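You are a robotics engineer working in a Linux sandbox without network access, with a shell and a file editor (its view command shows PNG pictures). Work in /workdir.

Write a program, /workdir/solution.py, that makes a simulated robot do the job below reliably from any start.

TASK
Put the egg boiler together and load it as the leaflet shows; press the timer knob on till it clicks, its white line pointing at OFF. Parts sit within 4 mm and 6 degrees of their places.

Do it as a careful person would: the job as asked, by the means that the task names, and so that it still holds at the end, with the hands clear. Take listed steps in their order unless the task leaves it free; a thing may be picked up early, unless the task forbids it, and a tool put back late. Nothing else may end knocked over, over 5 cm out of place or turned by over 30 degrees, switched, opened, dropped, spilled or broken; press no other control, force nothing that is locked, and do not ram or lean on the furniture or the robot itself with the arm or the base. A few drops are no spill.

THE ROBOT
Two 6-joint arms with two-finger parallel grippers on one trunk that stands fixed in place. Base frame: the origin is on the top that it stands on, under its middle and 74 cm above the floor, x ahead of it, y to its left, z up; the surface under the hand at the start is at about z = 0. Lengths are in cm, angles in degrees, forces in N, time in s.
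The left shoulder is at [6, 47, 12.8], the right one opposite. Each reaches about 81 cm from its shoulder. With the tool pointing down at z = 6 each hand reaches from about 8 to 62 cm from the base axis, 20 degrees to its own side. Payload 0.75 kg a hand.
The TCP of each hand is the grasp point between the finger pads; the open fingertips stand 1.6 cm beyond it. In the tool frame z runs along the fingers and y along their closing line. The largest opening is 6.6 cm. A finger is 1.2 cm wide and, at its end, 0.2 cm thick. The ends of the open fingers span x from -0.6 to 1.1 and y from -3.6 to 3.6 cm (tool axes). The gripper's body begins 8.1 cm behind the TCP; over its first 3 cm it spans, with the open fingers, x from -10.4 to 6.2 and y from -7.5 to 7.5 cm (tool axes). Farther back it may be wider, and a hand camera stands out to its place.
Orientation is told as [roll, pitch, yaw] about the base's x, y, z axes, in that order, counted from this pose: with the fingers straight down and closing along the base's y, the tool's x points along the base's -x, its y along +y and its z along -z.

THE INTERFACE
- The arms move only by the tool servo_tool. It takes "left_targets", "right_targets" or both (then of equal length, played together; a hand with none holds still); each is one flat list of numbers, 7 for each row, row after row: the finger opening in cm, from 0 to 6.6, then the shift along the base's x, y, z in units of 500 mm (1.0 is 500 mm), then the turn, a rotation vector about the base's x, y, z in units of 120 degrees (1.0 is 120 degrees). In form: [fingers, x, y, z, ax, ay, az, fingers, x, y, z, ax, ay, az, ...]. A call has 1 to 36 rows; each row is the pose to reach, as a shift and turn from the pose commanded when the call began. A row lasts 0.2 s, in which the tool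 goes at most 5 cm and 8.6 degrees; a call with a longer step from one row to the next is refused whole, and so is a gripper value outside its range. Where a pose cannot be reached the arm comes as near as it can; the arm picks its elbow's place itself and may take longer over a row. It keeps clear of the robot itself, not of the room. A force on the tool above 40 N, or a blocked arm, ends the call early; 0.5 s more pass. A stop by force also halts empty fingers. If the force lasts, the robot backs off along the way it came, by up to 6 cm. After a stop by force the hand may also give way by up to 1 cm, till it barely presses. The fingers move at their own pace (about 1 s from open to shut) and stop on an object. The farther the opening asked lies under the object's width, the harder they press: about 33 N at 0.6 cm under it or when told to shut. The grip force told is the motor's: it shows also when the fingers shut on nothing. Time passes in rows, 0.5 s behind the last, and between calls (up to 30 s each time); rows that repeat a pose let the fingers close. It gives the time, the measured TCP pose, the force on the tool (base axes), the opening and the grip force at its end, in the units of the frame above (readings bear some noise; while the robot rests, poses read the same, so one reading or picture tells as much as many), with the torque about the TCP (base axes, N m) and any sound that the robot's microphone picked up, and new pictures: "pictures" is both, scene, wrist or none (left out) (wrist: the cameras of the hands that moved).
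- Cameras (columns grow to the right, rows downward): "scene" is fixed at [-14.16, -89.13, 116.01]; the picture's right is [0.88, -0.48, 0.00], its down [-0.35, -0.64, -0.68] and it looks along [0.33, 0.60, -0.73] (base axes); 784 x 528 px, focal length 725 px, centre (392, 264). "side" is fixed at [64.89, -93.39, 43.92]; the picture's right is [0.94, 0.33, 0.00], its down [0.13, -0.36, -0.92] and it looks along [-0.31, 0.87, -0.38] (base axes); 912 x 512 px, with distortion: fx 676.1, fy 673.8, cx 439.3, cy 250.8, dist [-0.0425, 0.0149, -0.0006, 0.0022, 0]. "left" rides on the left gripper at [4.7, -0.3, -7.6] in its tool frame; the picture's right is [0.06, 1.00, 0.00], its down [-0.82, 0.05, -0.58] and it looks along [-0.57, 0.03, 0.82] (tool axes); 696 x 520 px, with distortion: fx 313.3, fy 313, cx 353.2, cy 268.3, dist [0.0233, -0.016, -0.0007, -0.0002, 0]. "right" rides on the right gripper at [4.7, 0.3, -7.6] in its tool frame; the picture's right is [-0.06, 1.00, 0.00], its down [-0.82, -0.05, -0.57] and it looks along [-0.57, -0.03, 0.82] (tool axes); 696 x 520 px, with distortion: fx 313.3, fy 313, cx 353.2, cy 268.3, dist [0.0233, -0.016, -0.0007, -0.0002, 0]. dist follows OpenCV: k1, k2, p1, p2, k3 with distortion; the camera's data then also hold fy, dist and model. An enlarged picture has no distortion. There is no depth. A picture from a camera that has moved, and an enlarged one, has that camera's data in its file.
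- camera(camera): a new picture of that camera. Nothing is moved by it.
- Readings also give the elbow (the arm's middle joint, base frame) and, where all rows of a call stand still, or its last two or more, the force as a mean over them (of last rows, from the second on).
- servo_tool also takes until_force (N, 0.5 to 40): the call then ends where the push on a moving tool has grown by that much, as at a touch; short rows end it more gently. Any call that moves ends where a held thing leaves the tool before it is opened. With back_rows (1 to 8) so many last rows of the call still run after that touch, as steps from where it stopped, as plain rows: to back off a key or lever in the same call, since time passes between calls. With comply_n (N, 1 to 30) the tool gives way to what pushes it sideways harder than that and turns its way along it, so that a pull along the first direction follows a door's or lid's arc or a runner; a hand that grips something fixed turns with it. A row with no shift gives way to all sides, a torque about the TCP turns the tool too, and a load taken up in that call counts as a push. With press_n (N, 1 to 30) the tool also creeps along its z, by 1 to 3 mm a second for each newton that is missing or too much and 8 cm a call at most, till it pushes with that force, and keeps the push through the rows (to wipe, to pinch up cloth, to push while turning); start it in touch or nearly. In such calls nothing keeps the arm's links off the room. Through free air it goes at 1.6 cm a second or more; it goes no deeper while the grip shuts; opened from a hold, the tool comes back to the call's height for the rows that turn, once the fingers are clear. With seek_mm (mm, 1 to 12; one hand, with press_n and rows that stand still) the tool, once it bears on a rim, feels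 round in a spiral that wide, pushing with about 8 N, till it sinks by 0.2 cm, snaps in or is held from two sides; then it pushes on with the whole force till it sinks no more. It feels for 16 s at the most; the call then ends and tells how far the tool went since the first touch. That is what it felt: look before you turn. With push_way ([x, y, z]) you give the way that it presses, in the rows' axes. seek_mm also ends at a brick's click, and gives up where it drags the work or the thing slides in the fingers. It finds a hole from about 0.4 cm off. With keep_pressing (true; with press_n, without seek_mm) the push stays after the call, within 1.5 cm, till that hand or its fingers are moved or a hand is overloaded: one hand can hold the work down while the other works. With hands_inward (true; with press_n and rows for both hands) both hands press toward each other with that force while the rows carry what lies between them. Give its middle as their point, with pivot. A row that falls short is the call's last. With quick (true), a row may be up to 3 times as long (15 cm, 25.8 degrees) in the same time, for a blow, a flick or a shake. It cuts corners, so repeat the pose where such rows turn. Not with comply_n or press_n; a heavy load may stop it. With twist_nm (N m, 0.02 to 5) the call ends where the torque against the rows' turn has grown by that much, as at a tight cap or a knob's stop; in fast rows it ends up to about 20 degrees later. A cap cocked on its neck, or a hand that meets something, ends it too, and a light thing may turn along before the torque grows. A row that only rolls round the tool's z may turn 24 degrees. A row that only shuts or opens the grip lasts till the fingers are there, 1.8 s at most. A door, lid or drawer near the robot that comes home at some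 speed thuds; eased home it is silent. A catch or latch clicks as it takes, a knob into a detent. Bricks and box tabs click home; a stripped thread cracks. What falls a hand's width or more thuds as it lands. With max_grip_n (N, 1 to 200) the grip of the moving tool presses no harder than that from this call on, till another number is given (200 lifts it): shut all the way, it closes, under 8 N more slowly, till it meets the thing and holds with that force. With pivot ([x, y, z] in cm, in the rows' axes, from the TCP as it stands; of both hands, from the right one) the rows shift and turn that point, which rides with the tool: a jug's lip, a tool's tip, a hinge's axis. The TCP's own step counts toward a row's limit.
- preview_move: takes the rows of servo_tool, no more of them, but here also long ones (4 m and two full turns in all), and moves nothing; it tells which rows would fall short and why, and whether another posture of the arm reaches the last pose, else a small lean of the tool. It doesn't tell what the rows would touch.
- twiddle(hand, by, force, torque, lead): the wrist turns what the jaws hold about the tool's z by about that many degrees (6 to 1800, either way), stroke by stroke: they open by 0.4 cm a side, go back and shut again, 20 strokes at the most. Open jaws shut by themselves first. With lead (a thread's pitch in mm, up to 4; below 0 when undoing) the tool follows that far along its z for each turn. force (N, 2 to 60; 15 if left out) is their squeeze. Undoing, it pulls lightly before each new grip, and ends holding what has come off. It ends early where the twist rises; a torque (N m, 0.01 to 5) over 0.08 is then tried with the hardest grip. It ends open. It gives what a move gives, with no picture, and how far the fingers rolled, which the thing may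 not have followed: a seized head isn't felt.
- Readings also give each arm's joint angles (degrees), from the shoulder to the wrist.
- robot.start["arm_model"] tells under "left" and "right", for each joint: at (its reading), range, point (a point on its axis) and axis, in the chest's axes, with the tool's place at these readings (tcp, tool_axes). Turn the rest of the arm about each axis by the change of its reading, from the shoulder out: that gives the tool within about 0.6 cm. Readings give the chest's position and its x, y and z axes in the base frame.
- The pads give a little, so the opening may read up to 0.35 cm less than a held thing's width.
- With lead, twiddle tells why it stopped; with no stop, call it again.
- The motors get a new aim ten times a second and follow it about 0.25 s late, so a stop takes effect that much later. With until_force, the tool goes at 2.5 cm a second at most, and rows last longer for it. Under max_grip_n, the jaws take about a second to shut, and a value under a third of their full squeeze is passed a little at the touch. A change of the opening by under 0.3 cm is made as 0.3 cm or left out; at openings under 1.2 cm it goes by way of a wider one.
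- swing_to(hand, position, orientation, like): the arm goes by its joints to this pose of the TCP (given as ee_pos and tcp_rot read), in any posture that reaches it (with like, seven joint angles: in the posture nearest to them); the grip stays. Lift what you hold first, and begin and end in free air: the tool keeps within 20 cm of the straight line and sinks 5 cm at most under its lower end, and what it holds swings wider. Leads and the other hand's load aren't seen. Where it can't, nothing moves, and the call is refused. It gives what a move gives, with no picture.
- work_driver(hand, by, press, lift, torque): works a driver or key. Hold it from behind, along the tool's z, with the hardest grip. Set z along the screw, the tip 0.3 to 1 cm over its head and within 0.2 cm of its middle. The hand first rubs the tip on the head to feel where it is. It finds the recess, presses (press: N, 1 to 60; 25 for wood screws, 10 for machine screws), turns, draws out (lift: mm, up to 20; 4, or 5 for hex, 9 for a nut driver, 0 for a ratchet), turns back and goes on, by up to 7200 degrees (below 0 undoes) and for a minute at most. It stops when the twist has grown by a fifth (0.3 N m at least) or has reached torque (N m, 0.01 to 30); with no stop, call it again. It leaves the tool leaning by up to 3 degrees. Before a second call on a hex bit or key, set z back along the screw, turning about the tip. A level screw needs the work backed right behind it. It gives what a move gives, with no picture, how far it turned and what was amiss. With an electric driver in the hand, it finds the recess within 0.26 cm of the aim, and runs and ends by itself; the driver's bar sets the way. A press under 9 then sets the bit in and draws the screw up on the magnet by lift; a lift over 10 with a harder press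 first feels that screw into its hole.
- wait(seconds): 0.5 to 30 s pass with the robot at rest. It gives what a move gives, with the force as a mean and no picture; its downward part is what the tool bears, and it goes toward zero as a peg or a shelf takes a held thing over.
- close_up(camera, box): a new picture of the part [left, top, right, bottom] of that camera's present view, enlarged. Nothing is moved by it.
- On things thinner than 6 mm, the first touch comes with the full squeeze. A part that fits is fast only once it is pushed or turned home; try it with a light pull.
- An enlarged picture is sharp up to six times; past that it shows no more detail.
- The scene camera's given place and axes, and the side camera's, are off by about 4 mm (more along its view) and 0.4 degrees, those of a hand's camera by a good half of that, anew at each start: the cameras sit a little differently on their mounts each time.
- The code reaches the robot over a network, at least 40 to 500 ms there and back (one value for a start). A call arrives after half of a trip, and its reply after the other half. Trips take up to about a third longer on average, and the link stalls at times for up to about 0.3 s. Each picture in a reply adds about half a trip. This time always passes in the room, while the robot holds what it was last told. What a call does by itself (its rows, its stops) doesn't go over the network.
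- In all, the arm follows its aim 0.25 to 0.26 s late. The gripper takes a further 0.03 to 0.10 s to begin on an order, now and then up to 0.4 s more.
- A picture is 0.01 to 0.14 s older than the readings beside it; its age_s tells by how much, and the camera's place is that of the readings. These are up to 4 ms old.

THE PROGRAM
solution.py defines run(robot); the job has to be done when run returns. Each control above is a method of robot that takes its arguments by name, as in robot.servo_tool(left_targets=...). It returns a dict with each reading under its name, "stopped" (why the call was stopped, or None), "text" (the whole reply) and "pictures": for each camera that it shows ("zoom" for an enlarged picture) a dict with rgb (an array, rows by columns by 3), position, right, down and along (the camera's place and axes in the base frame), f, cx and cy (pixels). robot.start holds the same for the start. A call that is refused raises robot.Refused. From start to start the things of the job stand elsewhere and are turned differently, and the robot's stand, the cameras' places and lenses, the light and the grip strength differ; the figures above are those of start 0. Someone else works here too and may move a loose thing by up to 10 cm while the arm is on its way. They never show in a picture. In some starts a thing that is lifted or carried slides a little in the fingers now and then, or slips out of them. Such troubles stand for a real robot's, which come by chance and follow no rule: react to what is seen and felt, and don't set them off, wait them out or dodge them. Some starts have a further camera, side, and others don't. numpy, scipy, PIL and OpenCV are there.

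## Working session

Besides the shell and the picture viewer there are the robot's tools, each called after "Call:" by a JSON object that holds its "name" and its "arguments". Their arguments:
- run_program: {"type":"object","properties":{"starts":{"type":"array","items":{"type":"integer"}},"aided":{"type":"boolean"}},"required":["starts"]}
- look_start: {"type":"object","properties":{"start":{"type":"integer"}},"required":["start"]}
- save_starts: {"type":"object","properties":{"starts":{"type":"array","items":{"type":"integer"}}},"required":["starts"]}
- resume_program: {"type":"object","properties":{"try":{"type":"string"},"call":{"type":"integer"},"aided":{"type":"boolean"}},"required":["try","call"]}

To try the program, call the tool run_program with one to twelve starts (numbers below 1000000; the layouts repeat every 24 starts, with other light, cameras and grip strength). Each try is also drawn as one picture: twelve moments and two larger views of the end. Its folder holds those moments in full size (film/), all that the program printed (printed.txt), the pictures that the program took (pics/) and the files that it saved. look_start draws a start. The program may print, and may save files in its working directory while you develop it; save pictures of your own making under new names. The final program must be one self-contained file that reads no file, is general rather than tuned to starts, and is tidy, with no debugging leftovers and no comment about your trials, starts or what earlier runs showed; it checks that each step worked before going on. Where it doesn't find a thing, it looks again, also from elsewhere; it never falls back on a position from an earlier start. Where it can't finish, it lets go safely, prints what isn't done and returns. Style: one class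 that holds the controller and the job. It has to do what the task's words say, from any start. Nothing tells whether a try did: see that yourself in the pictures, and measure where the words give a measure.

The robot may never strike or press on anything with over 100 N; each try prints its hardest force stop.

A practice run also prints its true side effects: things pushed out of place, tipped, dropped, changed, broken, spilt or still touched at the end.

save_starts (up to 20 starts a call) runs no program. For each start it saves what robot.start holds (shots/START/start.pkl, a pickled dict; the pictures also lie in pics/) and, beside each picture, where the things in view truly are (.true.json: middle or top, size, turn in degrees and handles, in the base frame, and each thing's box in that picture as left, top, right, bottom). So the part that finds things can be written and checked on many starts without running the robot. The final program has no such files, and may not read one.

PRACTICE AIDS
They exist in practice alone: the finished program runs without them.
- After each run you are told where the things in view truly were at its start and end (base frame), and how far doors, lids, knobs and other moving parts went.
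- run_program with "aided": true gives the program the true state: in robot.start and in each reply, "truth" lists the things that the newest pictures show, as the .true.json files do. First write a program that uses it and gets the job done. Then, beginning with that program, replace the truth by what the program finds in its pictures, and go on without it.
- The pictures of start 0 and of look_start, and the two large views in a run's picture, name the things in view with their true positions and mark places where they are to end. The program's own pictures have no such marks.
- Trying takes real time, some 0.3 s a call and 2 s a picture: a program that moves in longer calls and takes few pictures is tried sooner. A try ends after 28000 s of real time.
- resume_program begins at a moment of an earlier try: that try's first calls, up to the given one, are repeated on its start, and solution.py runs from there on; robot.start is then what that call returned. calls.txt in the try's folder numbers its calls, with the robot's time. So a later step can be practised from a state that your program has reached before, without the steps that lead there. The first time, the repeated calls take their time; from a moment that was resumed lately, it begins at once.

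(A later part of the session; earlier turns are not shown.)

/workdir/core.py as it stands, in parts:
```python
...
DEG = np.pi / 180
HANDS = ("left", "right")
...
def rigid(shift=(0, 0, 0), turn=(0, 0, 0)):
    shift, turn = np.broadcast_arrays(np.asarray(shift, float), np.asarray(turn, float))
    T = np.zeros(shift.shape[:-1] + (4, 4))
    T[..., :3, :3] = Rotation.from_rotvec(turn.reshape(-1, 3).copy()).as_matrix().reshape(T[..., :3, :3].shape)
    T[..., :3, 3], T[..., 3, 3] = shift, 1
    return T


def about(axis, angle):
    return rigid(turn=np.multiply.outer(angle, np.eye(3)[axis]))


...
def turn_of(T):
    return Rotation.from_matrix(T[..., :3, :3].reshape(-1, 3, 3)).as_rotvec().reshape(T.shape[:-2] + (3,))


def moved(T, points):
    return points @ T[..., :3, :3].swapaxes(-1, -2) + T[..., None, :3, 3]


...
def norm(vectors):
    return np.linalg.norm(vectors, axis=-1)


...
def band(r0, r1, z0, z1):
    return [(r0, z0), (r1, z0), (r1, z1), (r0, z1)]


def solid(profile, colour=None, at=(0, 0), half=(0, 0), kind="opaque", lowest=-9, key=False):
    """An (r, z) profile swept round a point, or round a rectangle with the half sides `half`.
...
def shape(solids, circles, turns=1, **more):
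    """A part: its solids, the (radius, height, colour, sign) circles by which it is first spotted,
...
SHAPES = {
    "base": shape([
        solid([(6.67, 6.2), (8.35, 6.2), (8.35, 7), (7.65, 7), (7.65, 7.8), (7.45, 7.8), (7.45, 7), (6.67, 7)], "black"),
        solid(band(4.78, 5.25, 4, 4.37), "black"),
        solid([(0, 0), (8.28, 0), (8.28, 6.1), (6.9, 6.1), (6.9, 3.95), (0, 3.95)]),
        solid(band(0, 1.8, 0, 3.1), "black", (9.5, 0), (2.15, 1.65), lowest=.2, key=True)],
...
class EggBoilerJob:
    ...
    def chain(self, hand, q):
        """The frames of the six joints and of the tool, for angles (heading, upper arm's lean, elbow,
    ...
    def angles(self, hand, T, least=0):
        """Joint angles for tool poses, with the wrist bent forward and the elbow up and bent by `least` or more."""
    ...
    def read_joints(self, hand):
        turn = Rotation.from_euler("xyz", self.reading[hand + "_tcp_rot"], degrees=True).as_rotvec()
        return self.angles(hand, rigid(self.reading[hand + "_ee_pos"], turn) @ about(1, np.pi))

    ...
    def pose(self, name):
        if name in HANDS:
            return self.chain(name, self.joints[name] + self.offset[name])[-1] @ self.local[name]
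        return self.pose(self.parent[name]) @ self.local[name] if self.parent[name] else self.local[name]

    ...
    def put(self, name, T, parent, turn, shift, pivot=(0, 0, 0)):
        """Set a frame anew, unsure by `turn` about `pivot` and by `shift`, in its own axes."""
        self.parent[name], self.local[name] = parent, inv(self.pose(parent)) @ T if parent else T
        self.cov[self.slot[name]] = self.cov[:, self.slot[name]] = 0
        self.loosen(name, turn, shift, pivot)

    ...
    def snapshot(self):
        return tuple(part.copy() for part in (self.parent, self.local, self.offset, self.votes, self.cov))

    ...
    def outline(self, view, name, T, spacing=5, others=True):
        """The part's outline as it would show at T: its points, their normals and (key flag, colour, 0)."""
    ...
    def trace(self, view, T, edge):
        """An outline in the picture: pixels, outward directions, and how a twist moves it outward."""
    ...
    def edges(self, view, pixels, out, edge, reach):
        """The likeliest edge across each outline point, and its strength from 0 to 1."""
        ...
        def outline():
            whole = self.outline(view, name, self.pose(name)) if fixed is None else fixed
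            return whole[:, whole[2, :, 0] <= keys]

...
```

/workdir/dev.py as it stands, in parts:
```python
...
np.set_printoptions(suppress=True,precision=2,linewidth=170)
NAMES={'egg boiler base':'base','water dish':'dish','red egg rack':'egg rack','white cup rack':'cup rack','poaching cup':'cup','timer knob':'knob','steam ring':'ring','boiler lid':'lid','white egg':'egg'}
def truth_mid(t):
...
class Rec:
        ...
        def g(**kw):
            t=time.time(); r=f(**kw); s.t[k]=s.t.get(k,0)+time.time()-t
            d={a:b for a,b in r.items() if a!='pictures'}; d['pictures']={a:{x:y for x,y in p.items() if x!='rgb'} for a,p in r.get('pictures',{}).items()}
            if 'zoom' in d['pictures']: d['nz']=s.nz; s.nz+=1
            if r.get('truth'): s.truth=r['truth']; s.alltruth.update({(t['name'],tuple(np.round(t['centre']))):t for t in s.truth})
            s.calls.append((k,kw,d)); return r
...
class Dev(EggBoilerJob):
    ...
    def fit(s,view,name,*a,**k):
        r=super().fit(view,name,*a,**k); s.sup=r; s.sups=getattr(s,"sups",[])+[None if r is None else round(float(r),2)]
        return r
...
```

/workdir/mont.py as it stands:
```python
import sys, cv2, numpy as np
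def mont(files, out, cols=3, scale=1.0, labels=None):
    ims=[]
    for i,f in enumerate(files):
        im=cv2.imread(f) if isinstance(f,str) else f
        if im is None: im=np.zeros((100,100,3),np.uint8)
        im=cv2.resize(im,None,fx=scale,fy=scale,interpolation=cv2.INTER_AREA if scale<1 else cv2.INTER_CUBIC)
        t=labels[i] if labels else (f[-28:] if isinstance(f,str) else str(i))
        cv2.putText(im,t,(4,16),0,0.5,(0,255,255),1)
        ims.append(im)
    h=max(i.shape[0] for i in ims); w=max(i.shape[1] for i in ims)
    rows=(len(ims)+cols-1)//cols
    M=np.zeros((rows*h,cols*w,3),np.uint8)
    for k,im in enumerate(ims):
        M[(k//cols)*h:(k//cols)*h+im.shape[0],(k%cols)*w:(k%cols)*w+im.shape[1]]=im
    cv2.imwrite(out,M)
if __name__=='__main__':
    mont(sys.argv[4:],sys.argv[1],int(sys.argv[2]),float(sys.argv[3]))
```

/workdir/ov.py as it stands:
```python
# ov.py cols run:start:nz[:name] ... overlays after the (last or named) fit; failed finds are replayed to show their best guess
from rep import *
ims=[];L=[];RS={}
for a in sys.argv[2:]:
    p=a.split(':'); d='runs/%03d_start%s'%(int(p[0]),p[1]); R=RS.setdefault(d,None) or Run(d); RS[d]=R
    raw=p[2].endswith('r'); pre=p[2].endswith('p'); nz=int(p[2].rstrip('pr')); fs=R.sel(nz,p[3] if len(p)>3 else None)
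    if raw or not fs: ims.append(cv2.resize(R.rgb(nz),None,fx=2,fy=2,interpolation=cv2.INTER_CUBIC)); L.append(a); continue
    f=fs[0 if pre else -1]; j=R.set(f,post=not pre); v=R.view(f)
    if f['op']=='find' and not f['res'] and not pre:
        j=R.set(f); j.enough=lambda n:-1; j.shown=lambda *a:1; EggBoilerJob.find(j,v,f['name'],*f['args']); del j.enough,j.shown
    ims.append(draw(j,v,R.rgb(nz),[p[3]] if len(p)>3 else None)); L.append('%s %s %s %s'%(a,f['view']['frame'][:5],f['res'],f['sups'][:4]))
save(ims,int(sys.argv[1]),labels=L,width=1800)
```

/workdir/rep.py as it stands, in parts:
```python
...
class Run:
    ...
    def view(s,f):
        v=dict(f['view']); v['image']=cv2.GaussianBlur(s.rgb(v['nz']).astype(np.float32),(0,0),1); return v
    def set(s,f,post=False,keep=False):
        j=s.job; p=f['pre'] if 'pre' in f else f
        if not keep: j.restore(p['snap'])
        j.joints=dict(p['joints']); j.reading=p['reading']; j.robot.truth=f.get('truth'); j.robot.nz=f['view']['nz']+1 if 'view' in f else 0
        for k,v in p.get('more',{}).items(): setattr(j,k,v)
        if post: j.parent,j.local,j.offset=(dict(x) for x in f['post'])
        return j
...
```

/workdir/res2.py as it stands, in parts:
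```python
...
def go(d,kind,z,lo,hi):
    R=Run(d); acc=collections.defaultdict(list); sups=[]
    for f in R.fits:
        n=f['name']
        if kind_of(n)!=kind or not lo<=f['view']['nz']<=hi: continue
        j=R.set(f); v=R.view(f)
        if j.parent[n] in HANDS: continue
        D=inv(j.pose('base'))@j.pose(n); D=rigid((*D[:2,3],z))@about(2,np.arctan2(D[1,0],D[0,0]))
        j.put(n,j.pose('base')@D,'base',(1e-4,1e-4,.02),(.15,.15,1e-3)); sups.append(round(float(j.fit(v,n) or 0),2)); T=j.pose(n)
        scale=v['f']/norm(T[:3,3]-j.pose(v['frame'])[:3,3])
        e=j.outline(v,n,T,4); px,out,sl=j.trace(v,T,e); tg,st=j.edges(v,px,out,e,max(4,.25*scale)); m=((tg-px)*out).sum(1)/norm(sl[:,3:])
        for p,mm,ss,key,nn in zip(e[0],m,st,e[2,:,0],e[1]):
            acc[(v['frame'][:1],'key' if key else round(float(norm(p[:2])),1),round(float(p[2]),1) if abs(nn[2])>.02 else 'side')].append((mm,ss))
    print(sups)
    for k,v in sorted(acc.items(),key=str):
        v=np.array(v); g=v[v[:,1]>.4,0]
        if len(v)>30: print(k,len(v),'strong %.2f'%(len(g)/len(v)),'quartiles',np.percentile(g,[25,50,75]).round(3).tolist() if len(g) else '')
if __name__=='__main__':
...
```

View /workdir/view/a.png

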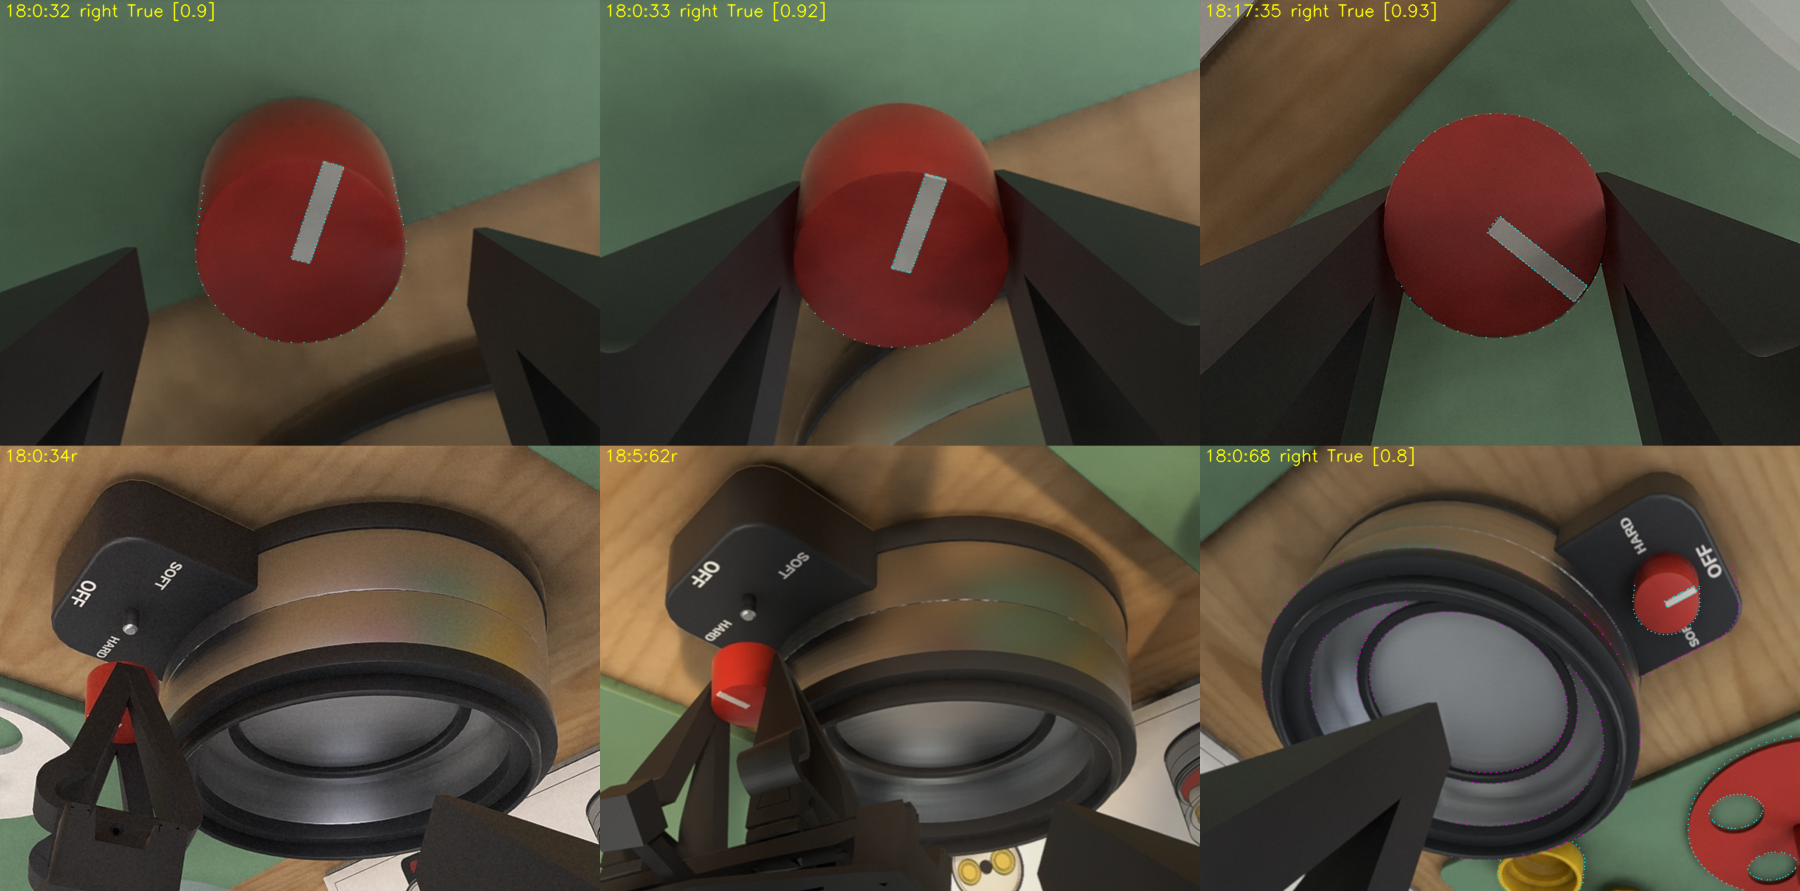

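```bash
cd /workdir; export OMP_NUM_THREADS=1; cat > /tmp/k.py <<'EOF'
import sys; sys.path.insert(0,'/workdir')
from rep import *
import collections
r0,r1,h=map(float,sys.argv[1:4])
SHAPES['knob']=shape([solid([(0,0),(r0,0),(r1,h),(0,h)], "red"), solid(band(0, .02, h, h+.02), "white", (.66, 0), (.68, .11), "mark", key=True)],[(1.4, 1.1, "red", 1)])
acc=collections.defaultdict(list); dz=[]
for d in sorted(glob.glob('runs/01[58]_*')):
    R=Run(d); zz=[]
    for f in R.fits:
        if f['name']!='knob' or f['op']!='track' or not f['res'] or not f['truth']: continue
        j=R.set(f,post=True); n='knob'; t=[x for x in f['truth'] if x['name']=='timer knob']
        if not t or t[0]['tilt']>0: continue
        v=R.view(f); T=j.pose(n); eye=j.pose(v['frame'])[:3,3]; dist=norm(T[:3,3]-eye)
        if j.parent[n] in HANDS or dist>40: continue
        scale=v['f']/dist; top=moved(T,np.array([[0,0,1.8]]))[0]; z=t[0]['centre'][2]+.9; top=eye+(top-eye)*(z-eye[2])/(top[2]-eye[2])
        T=rigid(top-(0,0,h))@about(2,np.arctan2(T[1,0],T[0,0])); j.cov=np.eye(len(j.cov))*1e-9; s0=j.snapshot()
        j.put(n,T,None,(1e-3,1e-3,.05),(.3,.3,.01)); s=j.fit(v,n); T=j.pose(n)
        e=j.outline(v,n,T,4); px,out,_=j.trace(v,T,e); tg,st=j.edges(v,px,out,e,max(4,.15*scale)); m=((tg-px)*out).sum(1)/scale
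        for p,mm,ss,key,nn in zip(e[0],m,st,e[2,:,0],e[1]):
            k=('line side' if abs(p[1])>.125 else 'line in' if p[0]<.5 else 'line out') if key else 'bottom' if p[2]<.01 else 'top' if p[2]>h-.01 else 'side%d'%(p[2]>.9)
            acc[('near' if dist<20 else 'far',k)].append((mm,ss))
        j.put(n,T,None,(1e-3,1e-3,.05),(2,2,2)); s=j.fit(v,n); zz.append((dist,j.pose(n)[2,3]-T[2,3]))
    dz+=zz; print(d[5:],' '.join('%.0f:%.2f'%x for x in zz))
for k,v in sorted(acc.items(),key=str):
    v=np.array(v); g=v[v[:,1]>.4,0]
    if len(v)>10: print(k,len(v),'strong %.2f'%(len(g)/len(v)),'quartiles',np.percentile(g,[25,50,75]).round(3).tolist() if len(g) else '')
dz=np.array(dz); print('near',np.median(dz[dz[:,0]<20,1]),'far',np.median(dz[dz[:,0]>20,1]))
EOF
python3 /tmp/k.py 1.4 1.4 1.8
```

```text
015_start0 37:-2.11 16:-0.16 13:-0.06 38:-0.64 30:-0.79 16:0.06 30:-0.74 38:-0.37
015_start12 40:-1.86 15:-0.10 13:-0.04 38:-0.75 30:-0.79 16:-0.13 38:-0.34 30:-0.69 16:-0.09 13:-0.03 31:-0.73 37:-0.32 16:-0.13 13:-0.09 38:-0.59 30:-0.75 16:-0.04 13:0.02 31:-0.86 38:-0.46 16:-0.09 38:-0.65 30:-0.80 16:-0.07 13:0.01
015_start14 39:-1.65 16:-0.04 13:0.04 37:-0.29 30:-0.79 15:-0.01 30:-0.69 38:-0.54
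015_start17 39:-1.15 16:-0.10 13:-0.10 37:-0.24 30:-0.40 16:-0.05
015_start20 15:-0.07 13:0.01 38:-0.97 30:-0.76 16:0.04 37:-0.55 30:-0.74
015_start22 35:-1.39 16:-0.17 13:-0.07 37:-0.71 30:-0.73 16:-0.05 37:-0.55 30:-0.73
015_start3 36:-0.69 16:-0.10 13:-0.07 38:-0.68 31:-0.77 16:-0.03 30:-0.97 38:-0.30
015_start7 36:-1.15 38:-1.30 16:-0.08 13:-0.04 38:-0.51 30:-0.73 16:0.08 30:-0.82 38:-0.47 16:-0.02 13:0.03 31:-0.97 38:-0.32 17:-0.02 14:0.03 30:-0.88 37:-0.45 16:-0.06 13:0.02 31:-0.98 37:-0.52 17:-0.18 14:-0.08 31:-0.95 37:-0.49
018_start0 38:-2.23 16:-0.20 13:-0.12 15:-0.24 13:-0.26 38:-0.68 30:-0.77
018_start1 15:-0.17 13:-0.10 34:-0.63 35:-0.42 16:-0.23 13:-0.19 38:-0.68 30:-0.80
018_start10 36:-1.08 16:-0.14 13:-0.13 37:-0.44 30:-0.67
018_start12 40:-2.02 16:0.02 13:0.05 38:-0.53 30:-0.70
018_start17 39:-1.24 16:-0.06 13:-0.03 16:-0.06 13:0.02 37:-0.84 30:-0.58
018_start20 15:-0.17 13:-0.11 38:-0.85 30:-0.75
018_start23 15:-0.18 13:-0.08 15:-0.37 13:-0.34 15:-0.30 13:-0.22 16:-0.31 13:-0.29 15:-0.32 13:-0.23 16:-0.25 13:-0.17 15:-0.34 13:-0.29 15:-0.33 13:-0.29
018_start3 36:-0.93 16:-0.07 13:-0.03 38:-0.75 30:-0.78
018_start5 35:-1.44 16:-0.33 13:-0.28 16:-0.38 13:-0.30 16:-0.36 13:-0.30 37:-0.70 30:-0.71
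018_start7 36:-1.11 38:-1.23 16:-0.09 13:-0.03 38:-0.62 30:-0.71
('far', 'bottom') 1617 strong 1.00 quartiles [-0.041, -0.03, -0.02]
('far', 'line in') 133 strong 1.00 quartiles [-0.049, -0.02, -0.01]
('far', 'line out') 182 strong 1.00 quartiles [-0.037, -0.028, -0.018]
('far', 'line side') 1568 strong 1.00 quartiles [-0.019, 0.001, 0.023]
('far', 'side0') 468 strong 1.00 quartiles [-0.011, 0.001, 0.011]
('far', 'side1') 492 strong 0.93 quartiles [-0.055, -0.034, -0.017]
('far', 'top') 1750 strong 1.00 quartiles [-0.05, -0.04, -0.034]
('near', 'bottom') 1591 strong 1.00 quartiles [-0.007, 0.0, 0.011]
('near', 'line in') 524 strong 1.00 quartiles [-0.045, -0.002, 0.007]
('near', 'line out') 537 strong 1.00 quartiles [-0.04, -0.029, -0.012]
('near', 'line side') 4948 strong 1.00 quartiles [-0.002, -0.001, 0.001]
('near', 'side0') 644 strong 1.00 quartiles [0.002, 0.014, 0.028]
('near', 'side1') 665 strong 1.00 quartiles [-0.027, -0.01, 0.004]
('near', 'top') 2466 strong 0.99 quartiles [-0.044, -0.021, -0.008]
near -0.09218435840646322 far -0.7323551458372459
```

```bash
cd /workdir; export OMP_NUM_THREADS=1; sed -i 's/(.66, 0), (.68, .11)/(.65, 0), (.655, .11)/' /tmp/k.py; python3 /tmp/k.py 1.4 1.35 1.78 | tail -25
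```

```text
018_start0 38:-1.56 16:0.08 13:0.08 15:0.03 13:0.01 38:0.01 30:-0.09
018_start1 15:-0.00 13:0.03 34:-0.19 35:-0.07 16:0.19 13:0.14 38:-0.07 30:0.00
018_start10 36:-1.05 16:0.16 13:0.11 37:-0.01 30:-0.01
018_start12 40:-1.94 16:0.33 13:0.30 38:-0.08 30:-0.01
018_start17 39:-0.77 16:0.31 13:0.31 16:0.09 13:0.14 37:-0.26 30:0.09
018_start20 15:0.10 13:0.13 38:-0.14 30:0.00
018_start23 15:0.10 13:0.14 15:-0.03 13:-0.04 15:0.14 13:0.11 16:0.00 13:0.00 15:0.06 13:0.05 16:0.02 13:0.03 15:0.05 13:0.04 15:0.06 13:0.03
018_start3 36:-0.60 16:0.24 13:0.20 38:-0.06 30:-0.06
018_start5 35:-1.23 16:-0.01 13:-0.02 16:-0.09 13:-0.08 16:-0.10 13:-0.10 37:-0.04 30:-0.04
018_start7 36:-0.84 38:-0.82 16:0.19 13:0.18 38:-0.06 30:-0.02
('far', 'bottom') 1671 strong 1.00 quartiles [-0.012, -0.004, 0.003]
('far', 'line in') 132 strong 1.00 quartiles [-0.03, -0.014, -0.004]
('far', 'line out') 180 strong 1.00 quartiles [0.012, 0.02, 0.032]
('far', 'line side') 1489 strong 1.00 quartiles [-0.003, 0.003, 0.009]
('far', 'side0') 477 strong 0.99 quartiles [0.002, 0.015, 0.024]
('far', 'side1') 492 strong 0.93 quartiles [-0.005, 0.009, 0.018]
('far', 'top') 1685 strong 1.00 quartiles [-0.017, -0.007, 0.002]
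('near', 'bottom') 1716 strong 1.00 quartiles [-0.0, 0.006, 0.018]
('near', 'line in') 522 strong 1.00 quartiles [-0.025, 0.007, 0.017]
('near', 'line out') 544 strong 1.00 quartiles [0.007, 0.016, 0.026]
('near', 'line side') 4873 strong 1.00 quartiles [-0.002, -0.0, 0.002]
('near', 'side0') 643 strong 1.00 quartiles [0.01, 0.023, 0.038]
('near', 'side1') 669 strong 1.00 quartiles [0.015, 0.028, 0.039]
('near', 'top') 2337 strong 0.99 quartiles [0.003, 0.023, 0.043]
near 0.18200110010495507 far -0.043211727912332076
```

```bash
cd /workdir; export OMP_NUM_THREADS=1; cat > /tmp/sag.py <<'EOF'
import sys; sys.path.insert(0,'/workdir')
from rep import *
np.set_printoptions(suppress=True,precision=2,linewidth=170)
for d in sorted(glob.glob('runs/018_*')):
    R=Run(d); j=R.job; st=R.d['start']
    def meas(r,h):
        j.reading=r; return j.read_joints(h)
    for h in HANDS:
        C=j.chain(h,meas(st,h))[-1]; X=[];Q=[]; first=None
        for n,kw,r in R.calls:
            if n!='servo_tool' or h+'_targets' not in kw: continue
            if 'press_n' in kw or r['stopped'] or 'out of reach' in r['text']: break
            row=np.array(kw[h+'_targets'][-7:]); p=C[:3,3]+row[1:4]*50; C=rigid(turn=row[4:]*120*DEG)@C; C[:3,3]=p
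            q=meas(r,h); X.append(np.degrees(j.angles(h,C)-q)); Q.append(q)
        X=np.array(X); Q=np.array(Q); g=Q[:,2]>35*DEG
        if g.sum()>5: print(d[5:],h[0],g.sum(),'mean',np.median(X[g],0),'sd',X[g].std(0))
EOF
python3 /tmp/sag.py
```

```text
018_start0 l 188 mean [-0.02 -0.22 -0.6   0.38  0.   -0.31] sd [0.38 0.91 0.72 1.22 0.66 1.22]
018_start0 r 18 mean [ 0.57 -0.09  0.05 -1.33 -1.34  0.94] sd [0.47 0.82 1.29 0.65 0.95 0.64]
018_start1 l 197 mean [-0.15 -0.18 -0.92  0.46  0.14 -0.35] sd [0.43 0.8  0.83 0.5  0.77 0.6 ]
018_start1 r 50 mean [ 0.09 -0.36  0.6  -0.03 -0.34  0.01] sd [0.55 0.53 0.68 0.73 0.45 0.53]
018_start10 l 59 mean [ 0.06  0.25 -0.62  0.35 -0.14 -0.07] sd [0.47 1.   0.72 1.1  0.53 1.07]
018_start10 r 19 mean [ 0.01 -0.3   0.05  0.72 -0.14 -0.25] sd [0.43 0.71 0.75 0.51 0.32 0.35]
018_start12 l 164 mean [-0.25 -0.11 -0.54  0.5   0.16 -0.33] sd [0.35 1.2  1.14 0.54 1.02 0.61]
018_start12 r 18 mean [ 0.53 -0.11 -0.77 -1.15 -0.32  0.38] sd [0.37 0.79 1.59 0.54 0.89 0.45]
018_start17 l 184 mean [-0.22  0.07 -0.49  0.74 -0.03 -0.61] sd [0.4  0.98 0.87 1.56 0.7  1.56]
018_start17 r 17 mean [ 0.48 -0.18  1.47 -1.39 -1.82  1.08] sd [0.5  1.   1.93 0.96 1.67 1.01]
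018_start20 l 144 mean [-0.33 -0.42 -0.5   0.82 -0.18 -0.76] sd [0.39 1.15 1.14 0.54 1.19 0.65]
018_start20 r 23 mean [ 0.36  0.03 -1.06 -1.3  -0.19  0.42] sd [0.43 0.9  1.51 0.63 1.06 0.48]
018_start23 l 23 mean [-0.26 -0.07 -0.28  0.58  0.11 -0.24] sd [0.29 0.6  0.82 0.35 0.47 0.36]
018_start23 r 99 mean [ 0.59 -0.29 -0.14 -1.46 -1.04  0.94] sd [0.31 0.87 1.12 0.51 0.82 0.79]
018_start3 l 133 mean [-0.08 -0.1  -0.57  0.14  0.15 -0.14] sd [0.29 1.1  0.9  0.57 0.74 0.58]
018_start3 r 21 mean [ 0.29 -0.5   1.85 -0.54 -1.56 -0.06] sd [0.56 1.26 1.61 0.76 1.78 0.67]
018_start5 l 164 mean [-0.11 -0.25 -0.54  0.38  0.12 -0.36] sd [0.39 1.18 1.12 0.93 1.05 0.94]
018_start5 r 21 mean [ 0.53 -0.23 -0.2  -1.27 -1.28  1.06] sd [0.57 0.7  1.4  0.86 1.11 0.81]
018_start7 l 181 mean [-0.1   0.04 -1.1   0.39  0.24 -0.3 ] sd [0.39 0.87 0.83 0.4  0.65 0.49]
018_start7 r 20 mean [ 0.15 -0.25 -0.9   0.33  0.3  -0.26] sd [0.38 0.63 0.98 0.45 0.35 0.38]
```

```bash
cd /workdir; export OMP_NUM_THREADS=1; cat > /tmp/sag.py <<'EOF'
import sys; sys.path.insert(0,'/workdir')
from rep import *
from scipy.optimize import least_squares
np.set_printoptions(suppress=True,precision=2,linewidth=170)
for d in sorted(glob.glob('runs/018_*')):
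    R=Run(d); j=R.job; st=R.d['start']
    def meas(r,h):
        j.reading=r; return j.read_joints(h)
    for h in HANDS:
        C0=C=j.chain(h,meas(st,h))[-1]; X=[];Q=[];S=[]; last=meas(st,h); sg=np.zeros(6)
        for n,kw,r in R.calls:
            if n!='servo_tool' or h+'_targets' not in kw: continue
            if 'press_n' in kw or r['stopped'] or 'out of reach' in r['text']: break
            rows=np.array(kw[h+'_targets']).reshape(-1,7); P=rigid(turn=rows[:,4:]*120*DEG)@C; P[:,:3,3]=C[:3,3]+rows[:,1:4]*50
            qq=j.angles(h,np.r_[C[None],P]); C=P[-1]; q=meas(r,h)
            for a,b in zip(qq,qq[1:]): sg=np.clip(sg+(b-a)/(.4*DEG),-1,1)
            if q[2]>35*DEG: X.append(C); Q.append(q); S.append(sg)
        X=np.array(X); Q=np.array(Q); S=np.array(S)
        if len(X)<40: continue
        F=j.chain(h,Q); tool=F[-1][:,:3,2]
        def tau(k,ax,pts): return sum(w*np.cross(p-F[k][:,:3,3],[0,0,-1.]) for w,p in pts)*F[k][:,:3,ax]
        hand=F[-1][:,:3,3]-10*tool
        def res(x):
            Y=X@rigid(turn=x[:3]*DEG); Y[:,:3,3]+=x[3:6]
            return (np.degrees(j.angles(h,Y)-Q)-x[6:12]-x[12:18]*S)
        o=least_squares(lambda x:np.r_[res(x).ravel(),.3*x[[6,9,11]]],np.zeros(18),loss='soft_l1',f_scale=.2); x=o.x
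        T0=C0@rigid(turn=x[:3]*DEG)
        print(d[5:],h[0],len(X),'rot0',np.degrees(turn_of(T0@about(1,np.pi))),'p0',x[3:6],'sag',x[6:12],'play',x[12:],'sd',1.48*np.median(np.abs(res(x)),0))
EOF
python3 /tmp/sag.py
```

```text
018_start0 l 188 rot0 [ 0.11  0.07 -0.06] p0 [ 0.   -0.04  0.55] sag [ 0.01 -1.07 -0.65  0.01  0.06  0.  ] play [0.29 0.67 0.35 0.13 0.12 0.26] sd [0.12 0.29 0.23 0.19 0.24 0.25]
018_start1 l 197 rot0 [-0.    0.06 -0.05] p0 [-0.11  0.05  0.32] sag [-0.01 -1.   -0.52 -0.01 -0.02  0.  ] play [0.33 0.6  0.43 0.14 0.11 0.31] sd [0.12 0.41 0.21 0.18 0.22 0.25]
018_start1 r 50 rot0 [0.04 0.12 0.17] p0 [0.03 0.03 0.53] sag [ 0.02 -0.65 -0.4   0.1  -0.11  0.  ] play [0.29 0.28 0.48 0.16 0.1  0.28] sd [0.12 0.29 0.18 0.15 0.22 0.19]
018_start10 l 59 rot0 [-0.02 -0.08 -0.26] p0 [-0.19 -0.03  0.56] sag [-0.14 -1.09 -0.34 -0.08 -0.17 -0.  ] play [0.33 0.62 0.35 0.16 0.09 0.34] sd [0.17 0.38 0.22 0.17 0.3  0.32]
018_start12 l 164 rot0 [ 0.11 -0.05 -0.13] p0 [ 0.01 -0.08  0.81] sag [-0.03 -1.2  -0.65  0.04  0.03  0.  ] play [0.28 0.75 0.4  0.11 0.08 0.3 ] sd [0.11 0.36 0.23 0.16 0.23 0.17]
018_start17 l 184 rot0 [ 0.16 -0.12 -0.08] p0 [-0.02 -0.04  0.69] sag [-0.06 -1.06 -0.59  0.06  0.05 -0.  ] play [0.33 0.65 0.45 0.07 0.15 0.3 ] sd [0.12 0.28 0.23 0.15 0.22 0.21]
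018_start20 l 144 rot0 [-0.11 -0.   -0.18] p0 [-0.08  0.04  0.6 ] sag [-0.02 -1.08 -0.59 -0.03  0.08  0.  ] play [0.26 0.68 0.33 0.11 0.06 0.27] sd [0.13 0.37 0.26 0.17 0.22 0.29]
018_start23 r 99 rot0 [0.1  0.09 0.5 ] p0 [-0.06 -0.07  0.92] sag [ 0.04 -0.96 -0.44 -0.02 -0.24  0.  ] play [0.24 0.66 0.45 0.06 0.04 0.28] sd [0.1  0.23 0.42 0.17 0.31 0.19]
018_start3 l 133 rot0 [ 0.04  0.01 -0.13] p0 [-0.01 -0.06  0.58] sag [-0.   -1.09 -0.54 -0.05  0.    0.  ] play [0.24 0.71 0.43 0.08 0.13 0.22] sd [0.13 0.42 0.21 0.15 0.26 0.23]
018_start5 l 164 rot0 [ 0.05  0.09 -0.14] p0 [0.03 0.01 0.76] sag [ 0.01 -1.18 -0.63 -0.01  0.13  0.  ] play [0.26 0.73 0.42 0.13 0.09 0.24] sd [0.14 0.36 0.31 0.21 0.28 0.23]
018_start7 l 181 rot0 [0.06 0.07 0.03] p0 [-0.07  0.07  0.46] sag [ 0.04 -1.11 -0.72 -0.01  0.06  0.  ] play [0.32 0.66 0.33 0.07 0.05 0.2 ] sd [0.15 0.31 0.26 0.16 0.28 0.21]
```

```bash
cd /workdir; awk '/INSTALL cup rack/,/INSTALL cup call/' runs/018_start7/printed.txt | grep -E "track|Trying|in hand|travel" | cut -c1-190 | head -24; echo; awk '/INSTALL cup rack/,/INSTALL lid/' runs/018_start17/printed.txt | grep -E "placed|DONE|Trying|MOVE" | cut -c1-190 | head -40
```

```text
[283 z117] travel right [ 26.   -42.99  27.81] q [ 11. -18.  95.   1. 100.  -1.] miss [ 0.21 -0.17 -1.09] 3.8s cpu 0.0
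[284 z117] travel left [ 25.51 -11.95  11.32] q [-71.  48.  51.  -0.  52.  -3.] miss [ 0.24 -0.14  0.26] 2.9s cpu 0.0
[285 z118] track left 118 cup rack True [0.88] err [-0.44 -0.06  0.17] tilt 0.4/0 yaw -1.0
[288 z119] track left 119 cup rack True [0.87] err [-0.45 -0.05  0.18] tilt 0.3/0 yaw -1.0
[293 z120] track left 120 cup rack True [0.9] err [-0.43  0.06  0.2 ] tilt 0.2/0 yaw -0.2
[293 z120]   in hand: shift [-0.03  0.02 -0.23] turn [-0.14 -0.22 -0.01] | cup rack in base [17.49 18.31  3.35] turn [  0.31  -0.01 175.55]
[294 z120] travel left [42.49  5.18 21.34] q [-44.  34.  53. -13.  67.  22.] miss [-0.27  0.33 -1.26] 4.3s cpu 0.1
[295 z121] track left 121 cup rack True [0.73] err [-0.29  0.08  0.03] tilt 1.4/1 yaw -0.8
[296 z122]   in hand: shift [-0.02  0.02 -0.23] turn [-0.18 -0.27 -0.03] | cup rack in base [-0.3   0.44 17.77] turn [ -0.52  -1.83 179.97] TRUE [-0.47  0.46 20.  ] tilt 1 yaw 1.0
Trying again: the boiler is not where it was.
[298 z122] travel left [ 26.59 -14.63   8.85] q [-71.  56.  40.  -1.  55.  -3.] miss [ 0.28 -0.28  0.39] 3.9s cpu 0.1
[303 z122] travel left [22.91 -2.97 26.63] q [-70.  40.  29.  -3.  95.   1.] miss [-0.23  0.38 -0.67] 2.5s cpu 0.0
[306 z124] travel left [37.   11.82 32.24] q [-47.  23.  46.  -3.  90.   1.] miss [-0.19  0.15 -0.86] 3.8s cpu 0.0
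[307 z125] track left 125 base True [0.76] err [-0.16 -0.05 -0.04] tilt 0.2/0 yaw 0.2
[307 z125] track left 125 ring True [0.79] err [-0.14 -0.06 -0.03] tilt 0.2/0
[309 z126] travel left [ 23.08 -12.57  10.77] q [-83.  53.  49.  34.  61. -67.] miss [ 0.1  -0.54  0.96] 3.7s cpu 0.0
[310 z127] track left 127 cup rack True [0.88] err [-0.4  -0.07  0.31] tilt 0.5/0 yaw -0.4
[313 z128] track left 128 cup rack True [0.88] err [-0.42 -0.07  0.3 ] tilt 0.4/0 yaw -0.4
[317 z129] track left 129 cup rack True [0.9] err [-0.37 -0.03  0.26] tilt 0.2/0 yaw -0.2
[317 z129]   in hand: shift [0.06 0.02 0.04] turn [-0.23  0.13  0.27] | cup rack in base [17.55 18.29  3.8 ] turn [ -0.08   0.09 176.55]
[318 z129] travel left [42.22  5.2  21.56] q [-54.  29.  65.  19.  54. -38.] miss [-0.19  0.52 -0.54] 4.3s cpu 0.1
[319 z130] track left 130 ring True [0.58] err [-0.15 -0.07 -0.03] tilt 0.2/0
[319 z130] track left 130 cup rack True [0.53] err [-0.25  0.02  0.2 ] tilt 1.4/1 yaw -0.8
[320 z131]   in hand: shift [0.06 0.02 0.04] turn [-0.17  0.1   0.25] | cup rack in base [-0.22  0.58 17.04] turn [   1.17    1.48 -179.97] TRUE [-0.36  0.55 19.1 ] tilt 1 yaw 1.0

[383 z153] MOVE cup rack
Trying again: the cup rack is not where it was.
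[397 z161] MOVE cup rack
[436 z176]   placed: cup rack in base [ 0.1  -0.08 13.08] turn [-1.21 -4.12 -1.3 ] misfit 0.75 TRUE [ 0.05  0.12 15.3 ] tilt 0 yaw -180.0
[436 z176] DONE cup rack in base [ 0.1  -0.08 13.08] turn [-1.21 -4.12 -1.3 ] misfit 0.75 TRUE [ 0.05  0.12 15.3 ] tilt 0 yaw -180.0
[436 z176] MOVE cup 1
[469 z187]   placed: cup 1 in base [-0.05 -3.97 12.2 ] turn [-0.64 -0.57] misfit 0.73 TRUE [-0.11 -3.96 13.6 ] tilt 0 yaw 66.0
[469 z187] MOVE cup 1
[472 z188]   placed: cup 1 in base [-0.06 -3.99 12.16] turn [-0.28 -0.72]
[475 z189]   placed: cup 1 in base [-0.02 -4.   12.18] turn [-0.38 -0.79]
[500 z198]   placed: cup 1 in base [-0.19 -3.99 12.21] turn [-0.47  0.85] misfit 0.74 TRUE [-0.21 -3.97 13.6 ] tilt 0 yaw 64.0
[500 z198] MOVE cup 1
[502 z199]   placed: cup 1 in base [-0.18 -3.93 12.19] turn [-0.29 -0.22]
[506 z200]   placed: cup 1 in base [-0.18 -3.93 12.2 ] turn [-0.42 -0.34]
[529 z209]   placed: cup 1 in base [-0.14 -4.1  12.15] turn [-0.42  0.67] misfit 0.88 TRUE [-0.2  -4.07 13.6 ] tilt 0 yaw 153.0
[529 z209] MOVE cup 1
[532 z210]   placed: cup 1 in base [-0.16 -4.08 12.13] turn [-0.46 -0.  ]
[535 z211]   placed: cup 1 in base [-0.17 -4.09 12.16] turn [-0.23 -0.36]
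[554 z220]   placed: cup 1 in base [-0.16 -4.24 12.2 ] turn [-0.45  0.59] misfit 0.82 TRUE [-0.18 -4.17 13.6 ] tilt 0 yaw 63.0
[554 z220] MOVE cup 2
[585 z231]   placed: cup 1 in base [-0.16 -4.1  12.21] turn [-0.69 -0.4 ] misfit 0.94 TRUE [-0.2  -4.07 13.6 ] tilt 0 yaw 63.0
[585 z231]   placed: cup 2 in base [-0.07  4.38 12.22] turn [-0.69 -1.12] misfit 0.54 TRUE [-0.1   4.25 13.6 ] tilt 0 yaw 160.0
[585 z231] MOVE cup 1
[588 z232]   placed: cup 1 in base [-0.17 -4.09 12.17] turn [-0.48 -0.58]
[591 z233]   placed: cup 1 in base [-0.19 -4.07 12.19] turn [-0.29 -0.61]
[613 z242]   placed: cup 1 in base [-0.42 -4.4  12.23] turn [-0.31  0.64] misfit 0.74 TRUE [-0.36 -4.3  13.6 ] tilt 0 yaw -107.0
[613 z242]   placed: cup 2 in base [ 0.08  4.   12.24] turn [-0.83  0.33] misfit 0.68 TRUE [ 0.05  3.97 13.6 ] tilt 0 yaw 158.0
[613 z242] MOVE cup 2
[616 z243]   placed: cup 2 in base [ 0.06  4.04 12.21] turn [-0.47 -0.1 ]
[618 z244]   placed: cup 2 in base [ 0.05  4.04 12.22] turn [-0.61 -0.1 ]
[643 z253]   placed: cup 1 in base [-0.44 -4.28 12.22] turn [-0.56  0.06] misfit 0.93 TRUE [-0.36 -4.3  13.6 ] tilt 0 yaw -106.0
[643 z253]   placed: cup 2 in base [ 0.04  4.   12.22] turn [-0.51 -1.13] misfit 0.52 TRUE [ 0.07  3.87 13.6 ] tilt 0 yaw 150.0
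[643 z253] MOVE cup 1
[646 z254]   placed: cup 1 in base [-0.41 -4.3  12.17] turn [-0.7  -0.33]
[649 z255]   placed: cup 1 in base [-0.41 -4.31 12.19] turn [-0.64 -0.37]
[674 z264]   placed: cup 1 in base [-0.37 -4.24 12.2 ] turn [-0.32  0.48] misfit 0.83 TRUE [-0.38 -4.2  13.6 ] tilt 0 yaw -84.0
[674 z264]   placed: cup 2 in base [ 0.11  3.94 12.23] turn [-0.99  0.1 ] misfit 0.51 TRUE [ 0.05  3.97 13.6 ] tilt 0 yaw 150.0
[674 z264] DONE cup 1 in base [-0.37 -4.24 12.2 ] turn [-0.32  0.48] misfit 0.83 TRUE [-0.38 -4.2  13.6 ] tilt 0 yaw -84.0
[674 z264] DONE cup 2 in base [ 0.11  3.94 12.23] turn [-0.99  0.1 ] misfit 0.51 TRUE [ 0.05  3.97 13.6 ] tilt 0 yaw 150.0
```

```bash
cd /workdir; export OMP_NUM_THREADS=1; awk '/INSTALL cup rack/,/INSTALL cup call/' runs/018_start17/printed.txt | grep -vE "find|glide" | cut -c1-190 | head -50; python3 ov.py 3 18:7:121 18:7:130 18:17:156 18:17:175 18:17:176 18:17:187
```

```text
[383 z153] INSTALL cup rack call 383 clock 565.4
[383 z153] MOVE cup rack
[383 z153] ROUTE cup rack right z [ 0.13  0.21 -0.97] y [-0.86  0.5  -0.  ]  [ 28.93 -19.84   3.31]
[384 z153] travel left [22.87 18.37 33.22] q [-60. -17.  94.   0.  62.   6.] miss [ 0.23  0.02 -0.65] 3.0s cpu 0.0
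[385 z153] travel right [ 28.19 -21.06  11.93] q [ 50.   3. 111.   1.  51. -16.] miss [ 0.32  0.   -0.36] 2.4s cpu 0.0
[386 z154] track right154 cup rack True [0.54] err [-0.05  1.24  0.27] tilt 0.4/0 yaw -0.2
[388 z155] track right155 cup rack False [0.01, 0.45] err [0.95 5.94 0.27] tilt 0.4/0 yaw 0.8
Trying again: the cup rack is not where it was.
[388 z155] LOCATE cup rack
[389 z155] travel right [ 27.83 -22.63  29.3 ] q [ 50.  11.  68.  -3. 105.  -5.] miss [-0.25 -0.12  0.14] 3.0s cpu 0.0
[392 z157] travel right [ 30.4  -32.57  26.74] q [ 21.  -6.  90.  13.  90. -76.] miss [-0.21 -0.13 -0.29] 4.4s cpu 0.0
[395 z159] travel right [30.03 -6.61 33.06] q [61. 29. 37. -2. 98. -3.] miss [-0.16  0.01  0.88] 4.6s cpu 0.0
[396 z160] track left 160 base True [0.5] err [-0.14 -0.07 -0.01] tilt 0.2/0 yaw -0.4
[396 z160] track left 160 ring True [0.78] err [-0.13  0.01 -0.01] tilt 0.1/0
[397 z161] track right161 base True [0.56] err [-0.14 -0.06 -0.01] tilt 0.2/0 yaw -0.4
[397 z161] track right161 ring True [0.86] err [-0.13 -0.02 -0.03] tilt 0.0/0
[397 z161] MOVE cup rack
[397 z161] ROUTE cup rack right z [ 0.18  0.18 -0.97] y [-0.75  0.66 -0.02]  [ 27.76 -26.53   3.32]
[398 z161] travel right [ 26.65 -27.53  11.92] q [ 45.  -9. 122.  -2.  50.  -8.] miss [ 0.2   0.07 -0.65] 4.0s cpu 0.0
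[399 z162] track right162 cup rack True [0.85] err [-0.24 -0.11  0.21] tilt 0.5/0 yaw -0.5
[401 z163] track right163 cup rack True [0.84] err [-0.25 -0.09  0.21] tilt 0.4/0 yaw -0.5
[406 z163] fingers (0, 200) 1.44 32.8
[408 z164] track right164 cup rack True [0.9] err [-0.37 -0.03  0.15] tilt 0.5/0 yaw -0.6
[408 z164]   in hand: shift [ 0.03  0.01 -0.12] turn [ 0.09 -0.16  0.06] | cup rack in base [ -1.05 -26.91   3.97] turn [ 0.25 -0.59  7.81]
[409 z164] travel right [33.17 -0.03 21.47] q [63. 42. 40. -8. 84. 18.] miss [-0.37 -0.12  1.13] 4.3s cpu 0.1
[410 z165] track left 165 base True [0.49] err [-0.15 -0.07 -0.01] tilt 0.2/0 yaw -0.4
[410 z165] track left 165 ring True [0.85] err [-0.13  0.   -0.02] tilt 0.0/0
[410 z165] track left 165 cup rack False [0.32, 0.36] err [-0.15 -0.15  0.24] tilt 1.4/1 yaw -0.7
[411 z166] track right166 cup rack True [0.7] err [-0.15 -0.14  0.23] tilt 1.5/1 yaw -0.6
[411 z166]   in hand: shift [ 0.03  0.02 -0.11] turn [ 0.14 -0.18 -0.03] | cup rack in base [ 0.35  0.08 15.34] turn [-1.19 -0.55 -0.2 ] TRUE [ 0.33  0.26 17.4 ] tilt 1 yaw -180.0
[413 z167] track left 167 base True [0.4] err [-0.15 -0.07 -0.01] tilt 0.2/0 yaw -0.4
[413 z167] track left 167 ring True [0.83] err [-0.13  0.01 -0.02] tilt 0.0/0
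[413 z167] track left 167 cup rack False [0.32, 0.45] err [-0.17 -0.11  0.25] tilt 1.4/2 yaw -0.5
[414 z168] track right168 ring True [0.74] err [-0.13  0.01 -0.02] tilt 0.0/0
[414 z168] track right168 cup rack True [0.65] err [-0.21 -0.02  0.09] tilt 1.4/2 yaw -0.5
[414 z168]   in hand: shift [ 0.03  0.02 -0.11] turn [ 0.16 -0.17 -0.04] | cup rack in base [-0.08  0.25 14.1 ] turn [-1.09  0.41 -0.14] TRUE [ 0.02  0.32 16.3 ] tilt 2 yaw -180.0
[419 z169] track left 169 base True [0.52] err [-0.15 -0.07 -0.01] tilt 0.2/0 yaw -0.4
[419 z169] track left 169 ring True [0.86] err [-0.12  0.03 -0.02] tilt 0.0/0
[419 z169] track left 169 cup rack False [0.36, 0.32] err [-0.17 -0.05  0.16] tilt 0.7/1 yaw -0.5
[420 z170] track right170 ring True [0.85] err [-0.12  0.03 -0.02] tilt 0.0/0
[420 z170] track right170 cup rack True [0.68] err [-0.19 -0.03  0.11] tilt 0.9/1 yaw -0.4
[420 z170]   in hand: shift [ 0.04  0.03 -0.12] turn [ 0.25 -0.43 -0.19] | cup rack in base [ 0.1   0.24 13.82] turn [ 0.9  -0.66 -0.07] TRUE [ 0.13  0.23 16.  ] tilt 1 yaw -180.0
[422 z171] track left 171 base True [0.54] err [-0.15 -0.07 -0.01] tilt 0.2/0 yaw -0.3
[422 z171] track left 171 ring True [0.87] err [-0.12  0.02 -0.02] tilt 0.0/0
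[422 z171] track left 171 cup rack False [0.31, 0.4] err [-0.24 -0.05  0.11] tilt 0.9/1 yaw -1.0
[423 z172] track right172 cup rack True [0.7] err [-0.23 -0.04  0.1 ] tilt 0.7/1 yaw -0.8
[423 z172]   in hand: shift [ 0.04  0.03 -0.11] turn [ 0.2  -0.66 -0.35] | cup rack in base [-0.13 -0.06 14.71] turn [-0.41  0.2   0.53] TRUE [-0.03  0.   16.9 ] tilt 1 yaw -179.0
[430 z173] track left 173 base True [0.56] err [-0.15 -0.07 -0.01] tilt 0.2/0 yaw -0.3
[430 z173] track left 173 ring True [0.81] err [-0.13  0.04 -0.02] tilt 0.0/0
[430 z173] track left 173 cup rack False [0.26, 0.45] err [-0.2  -0.08  0.18] tilt 0.1/0 yaw -0.7
```

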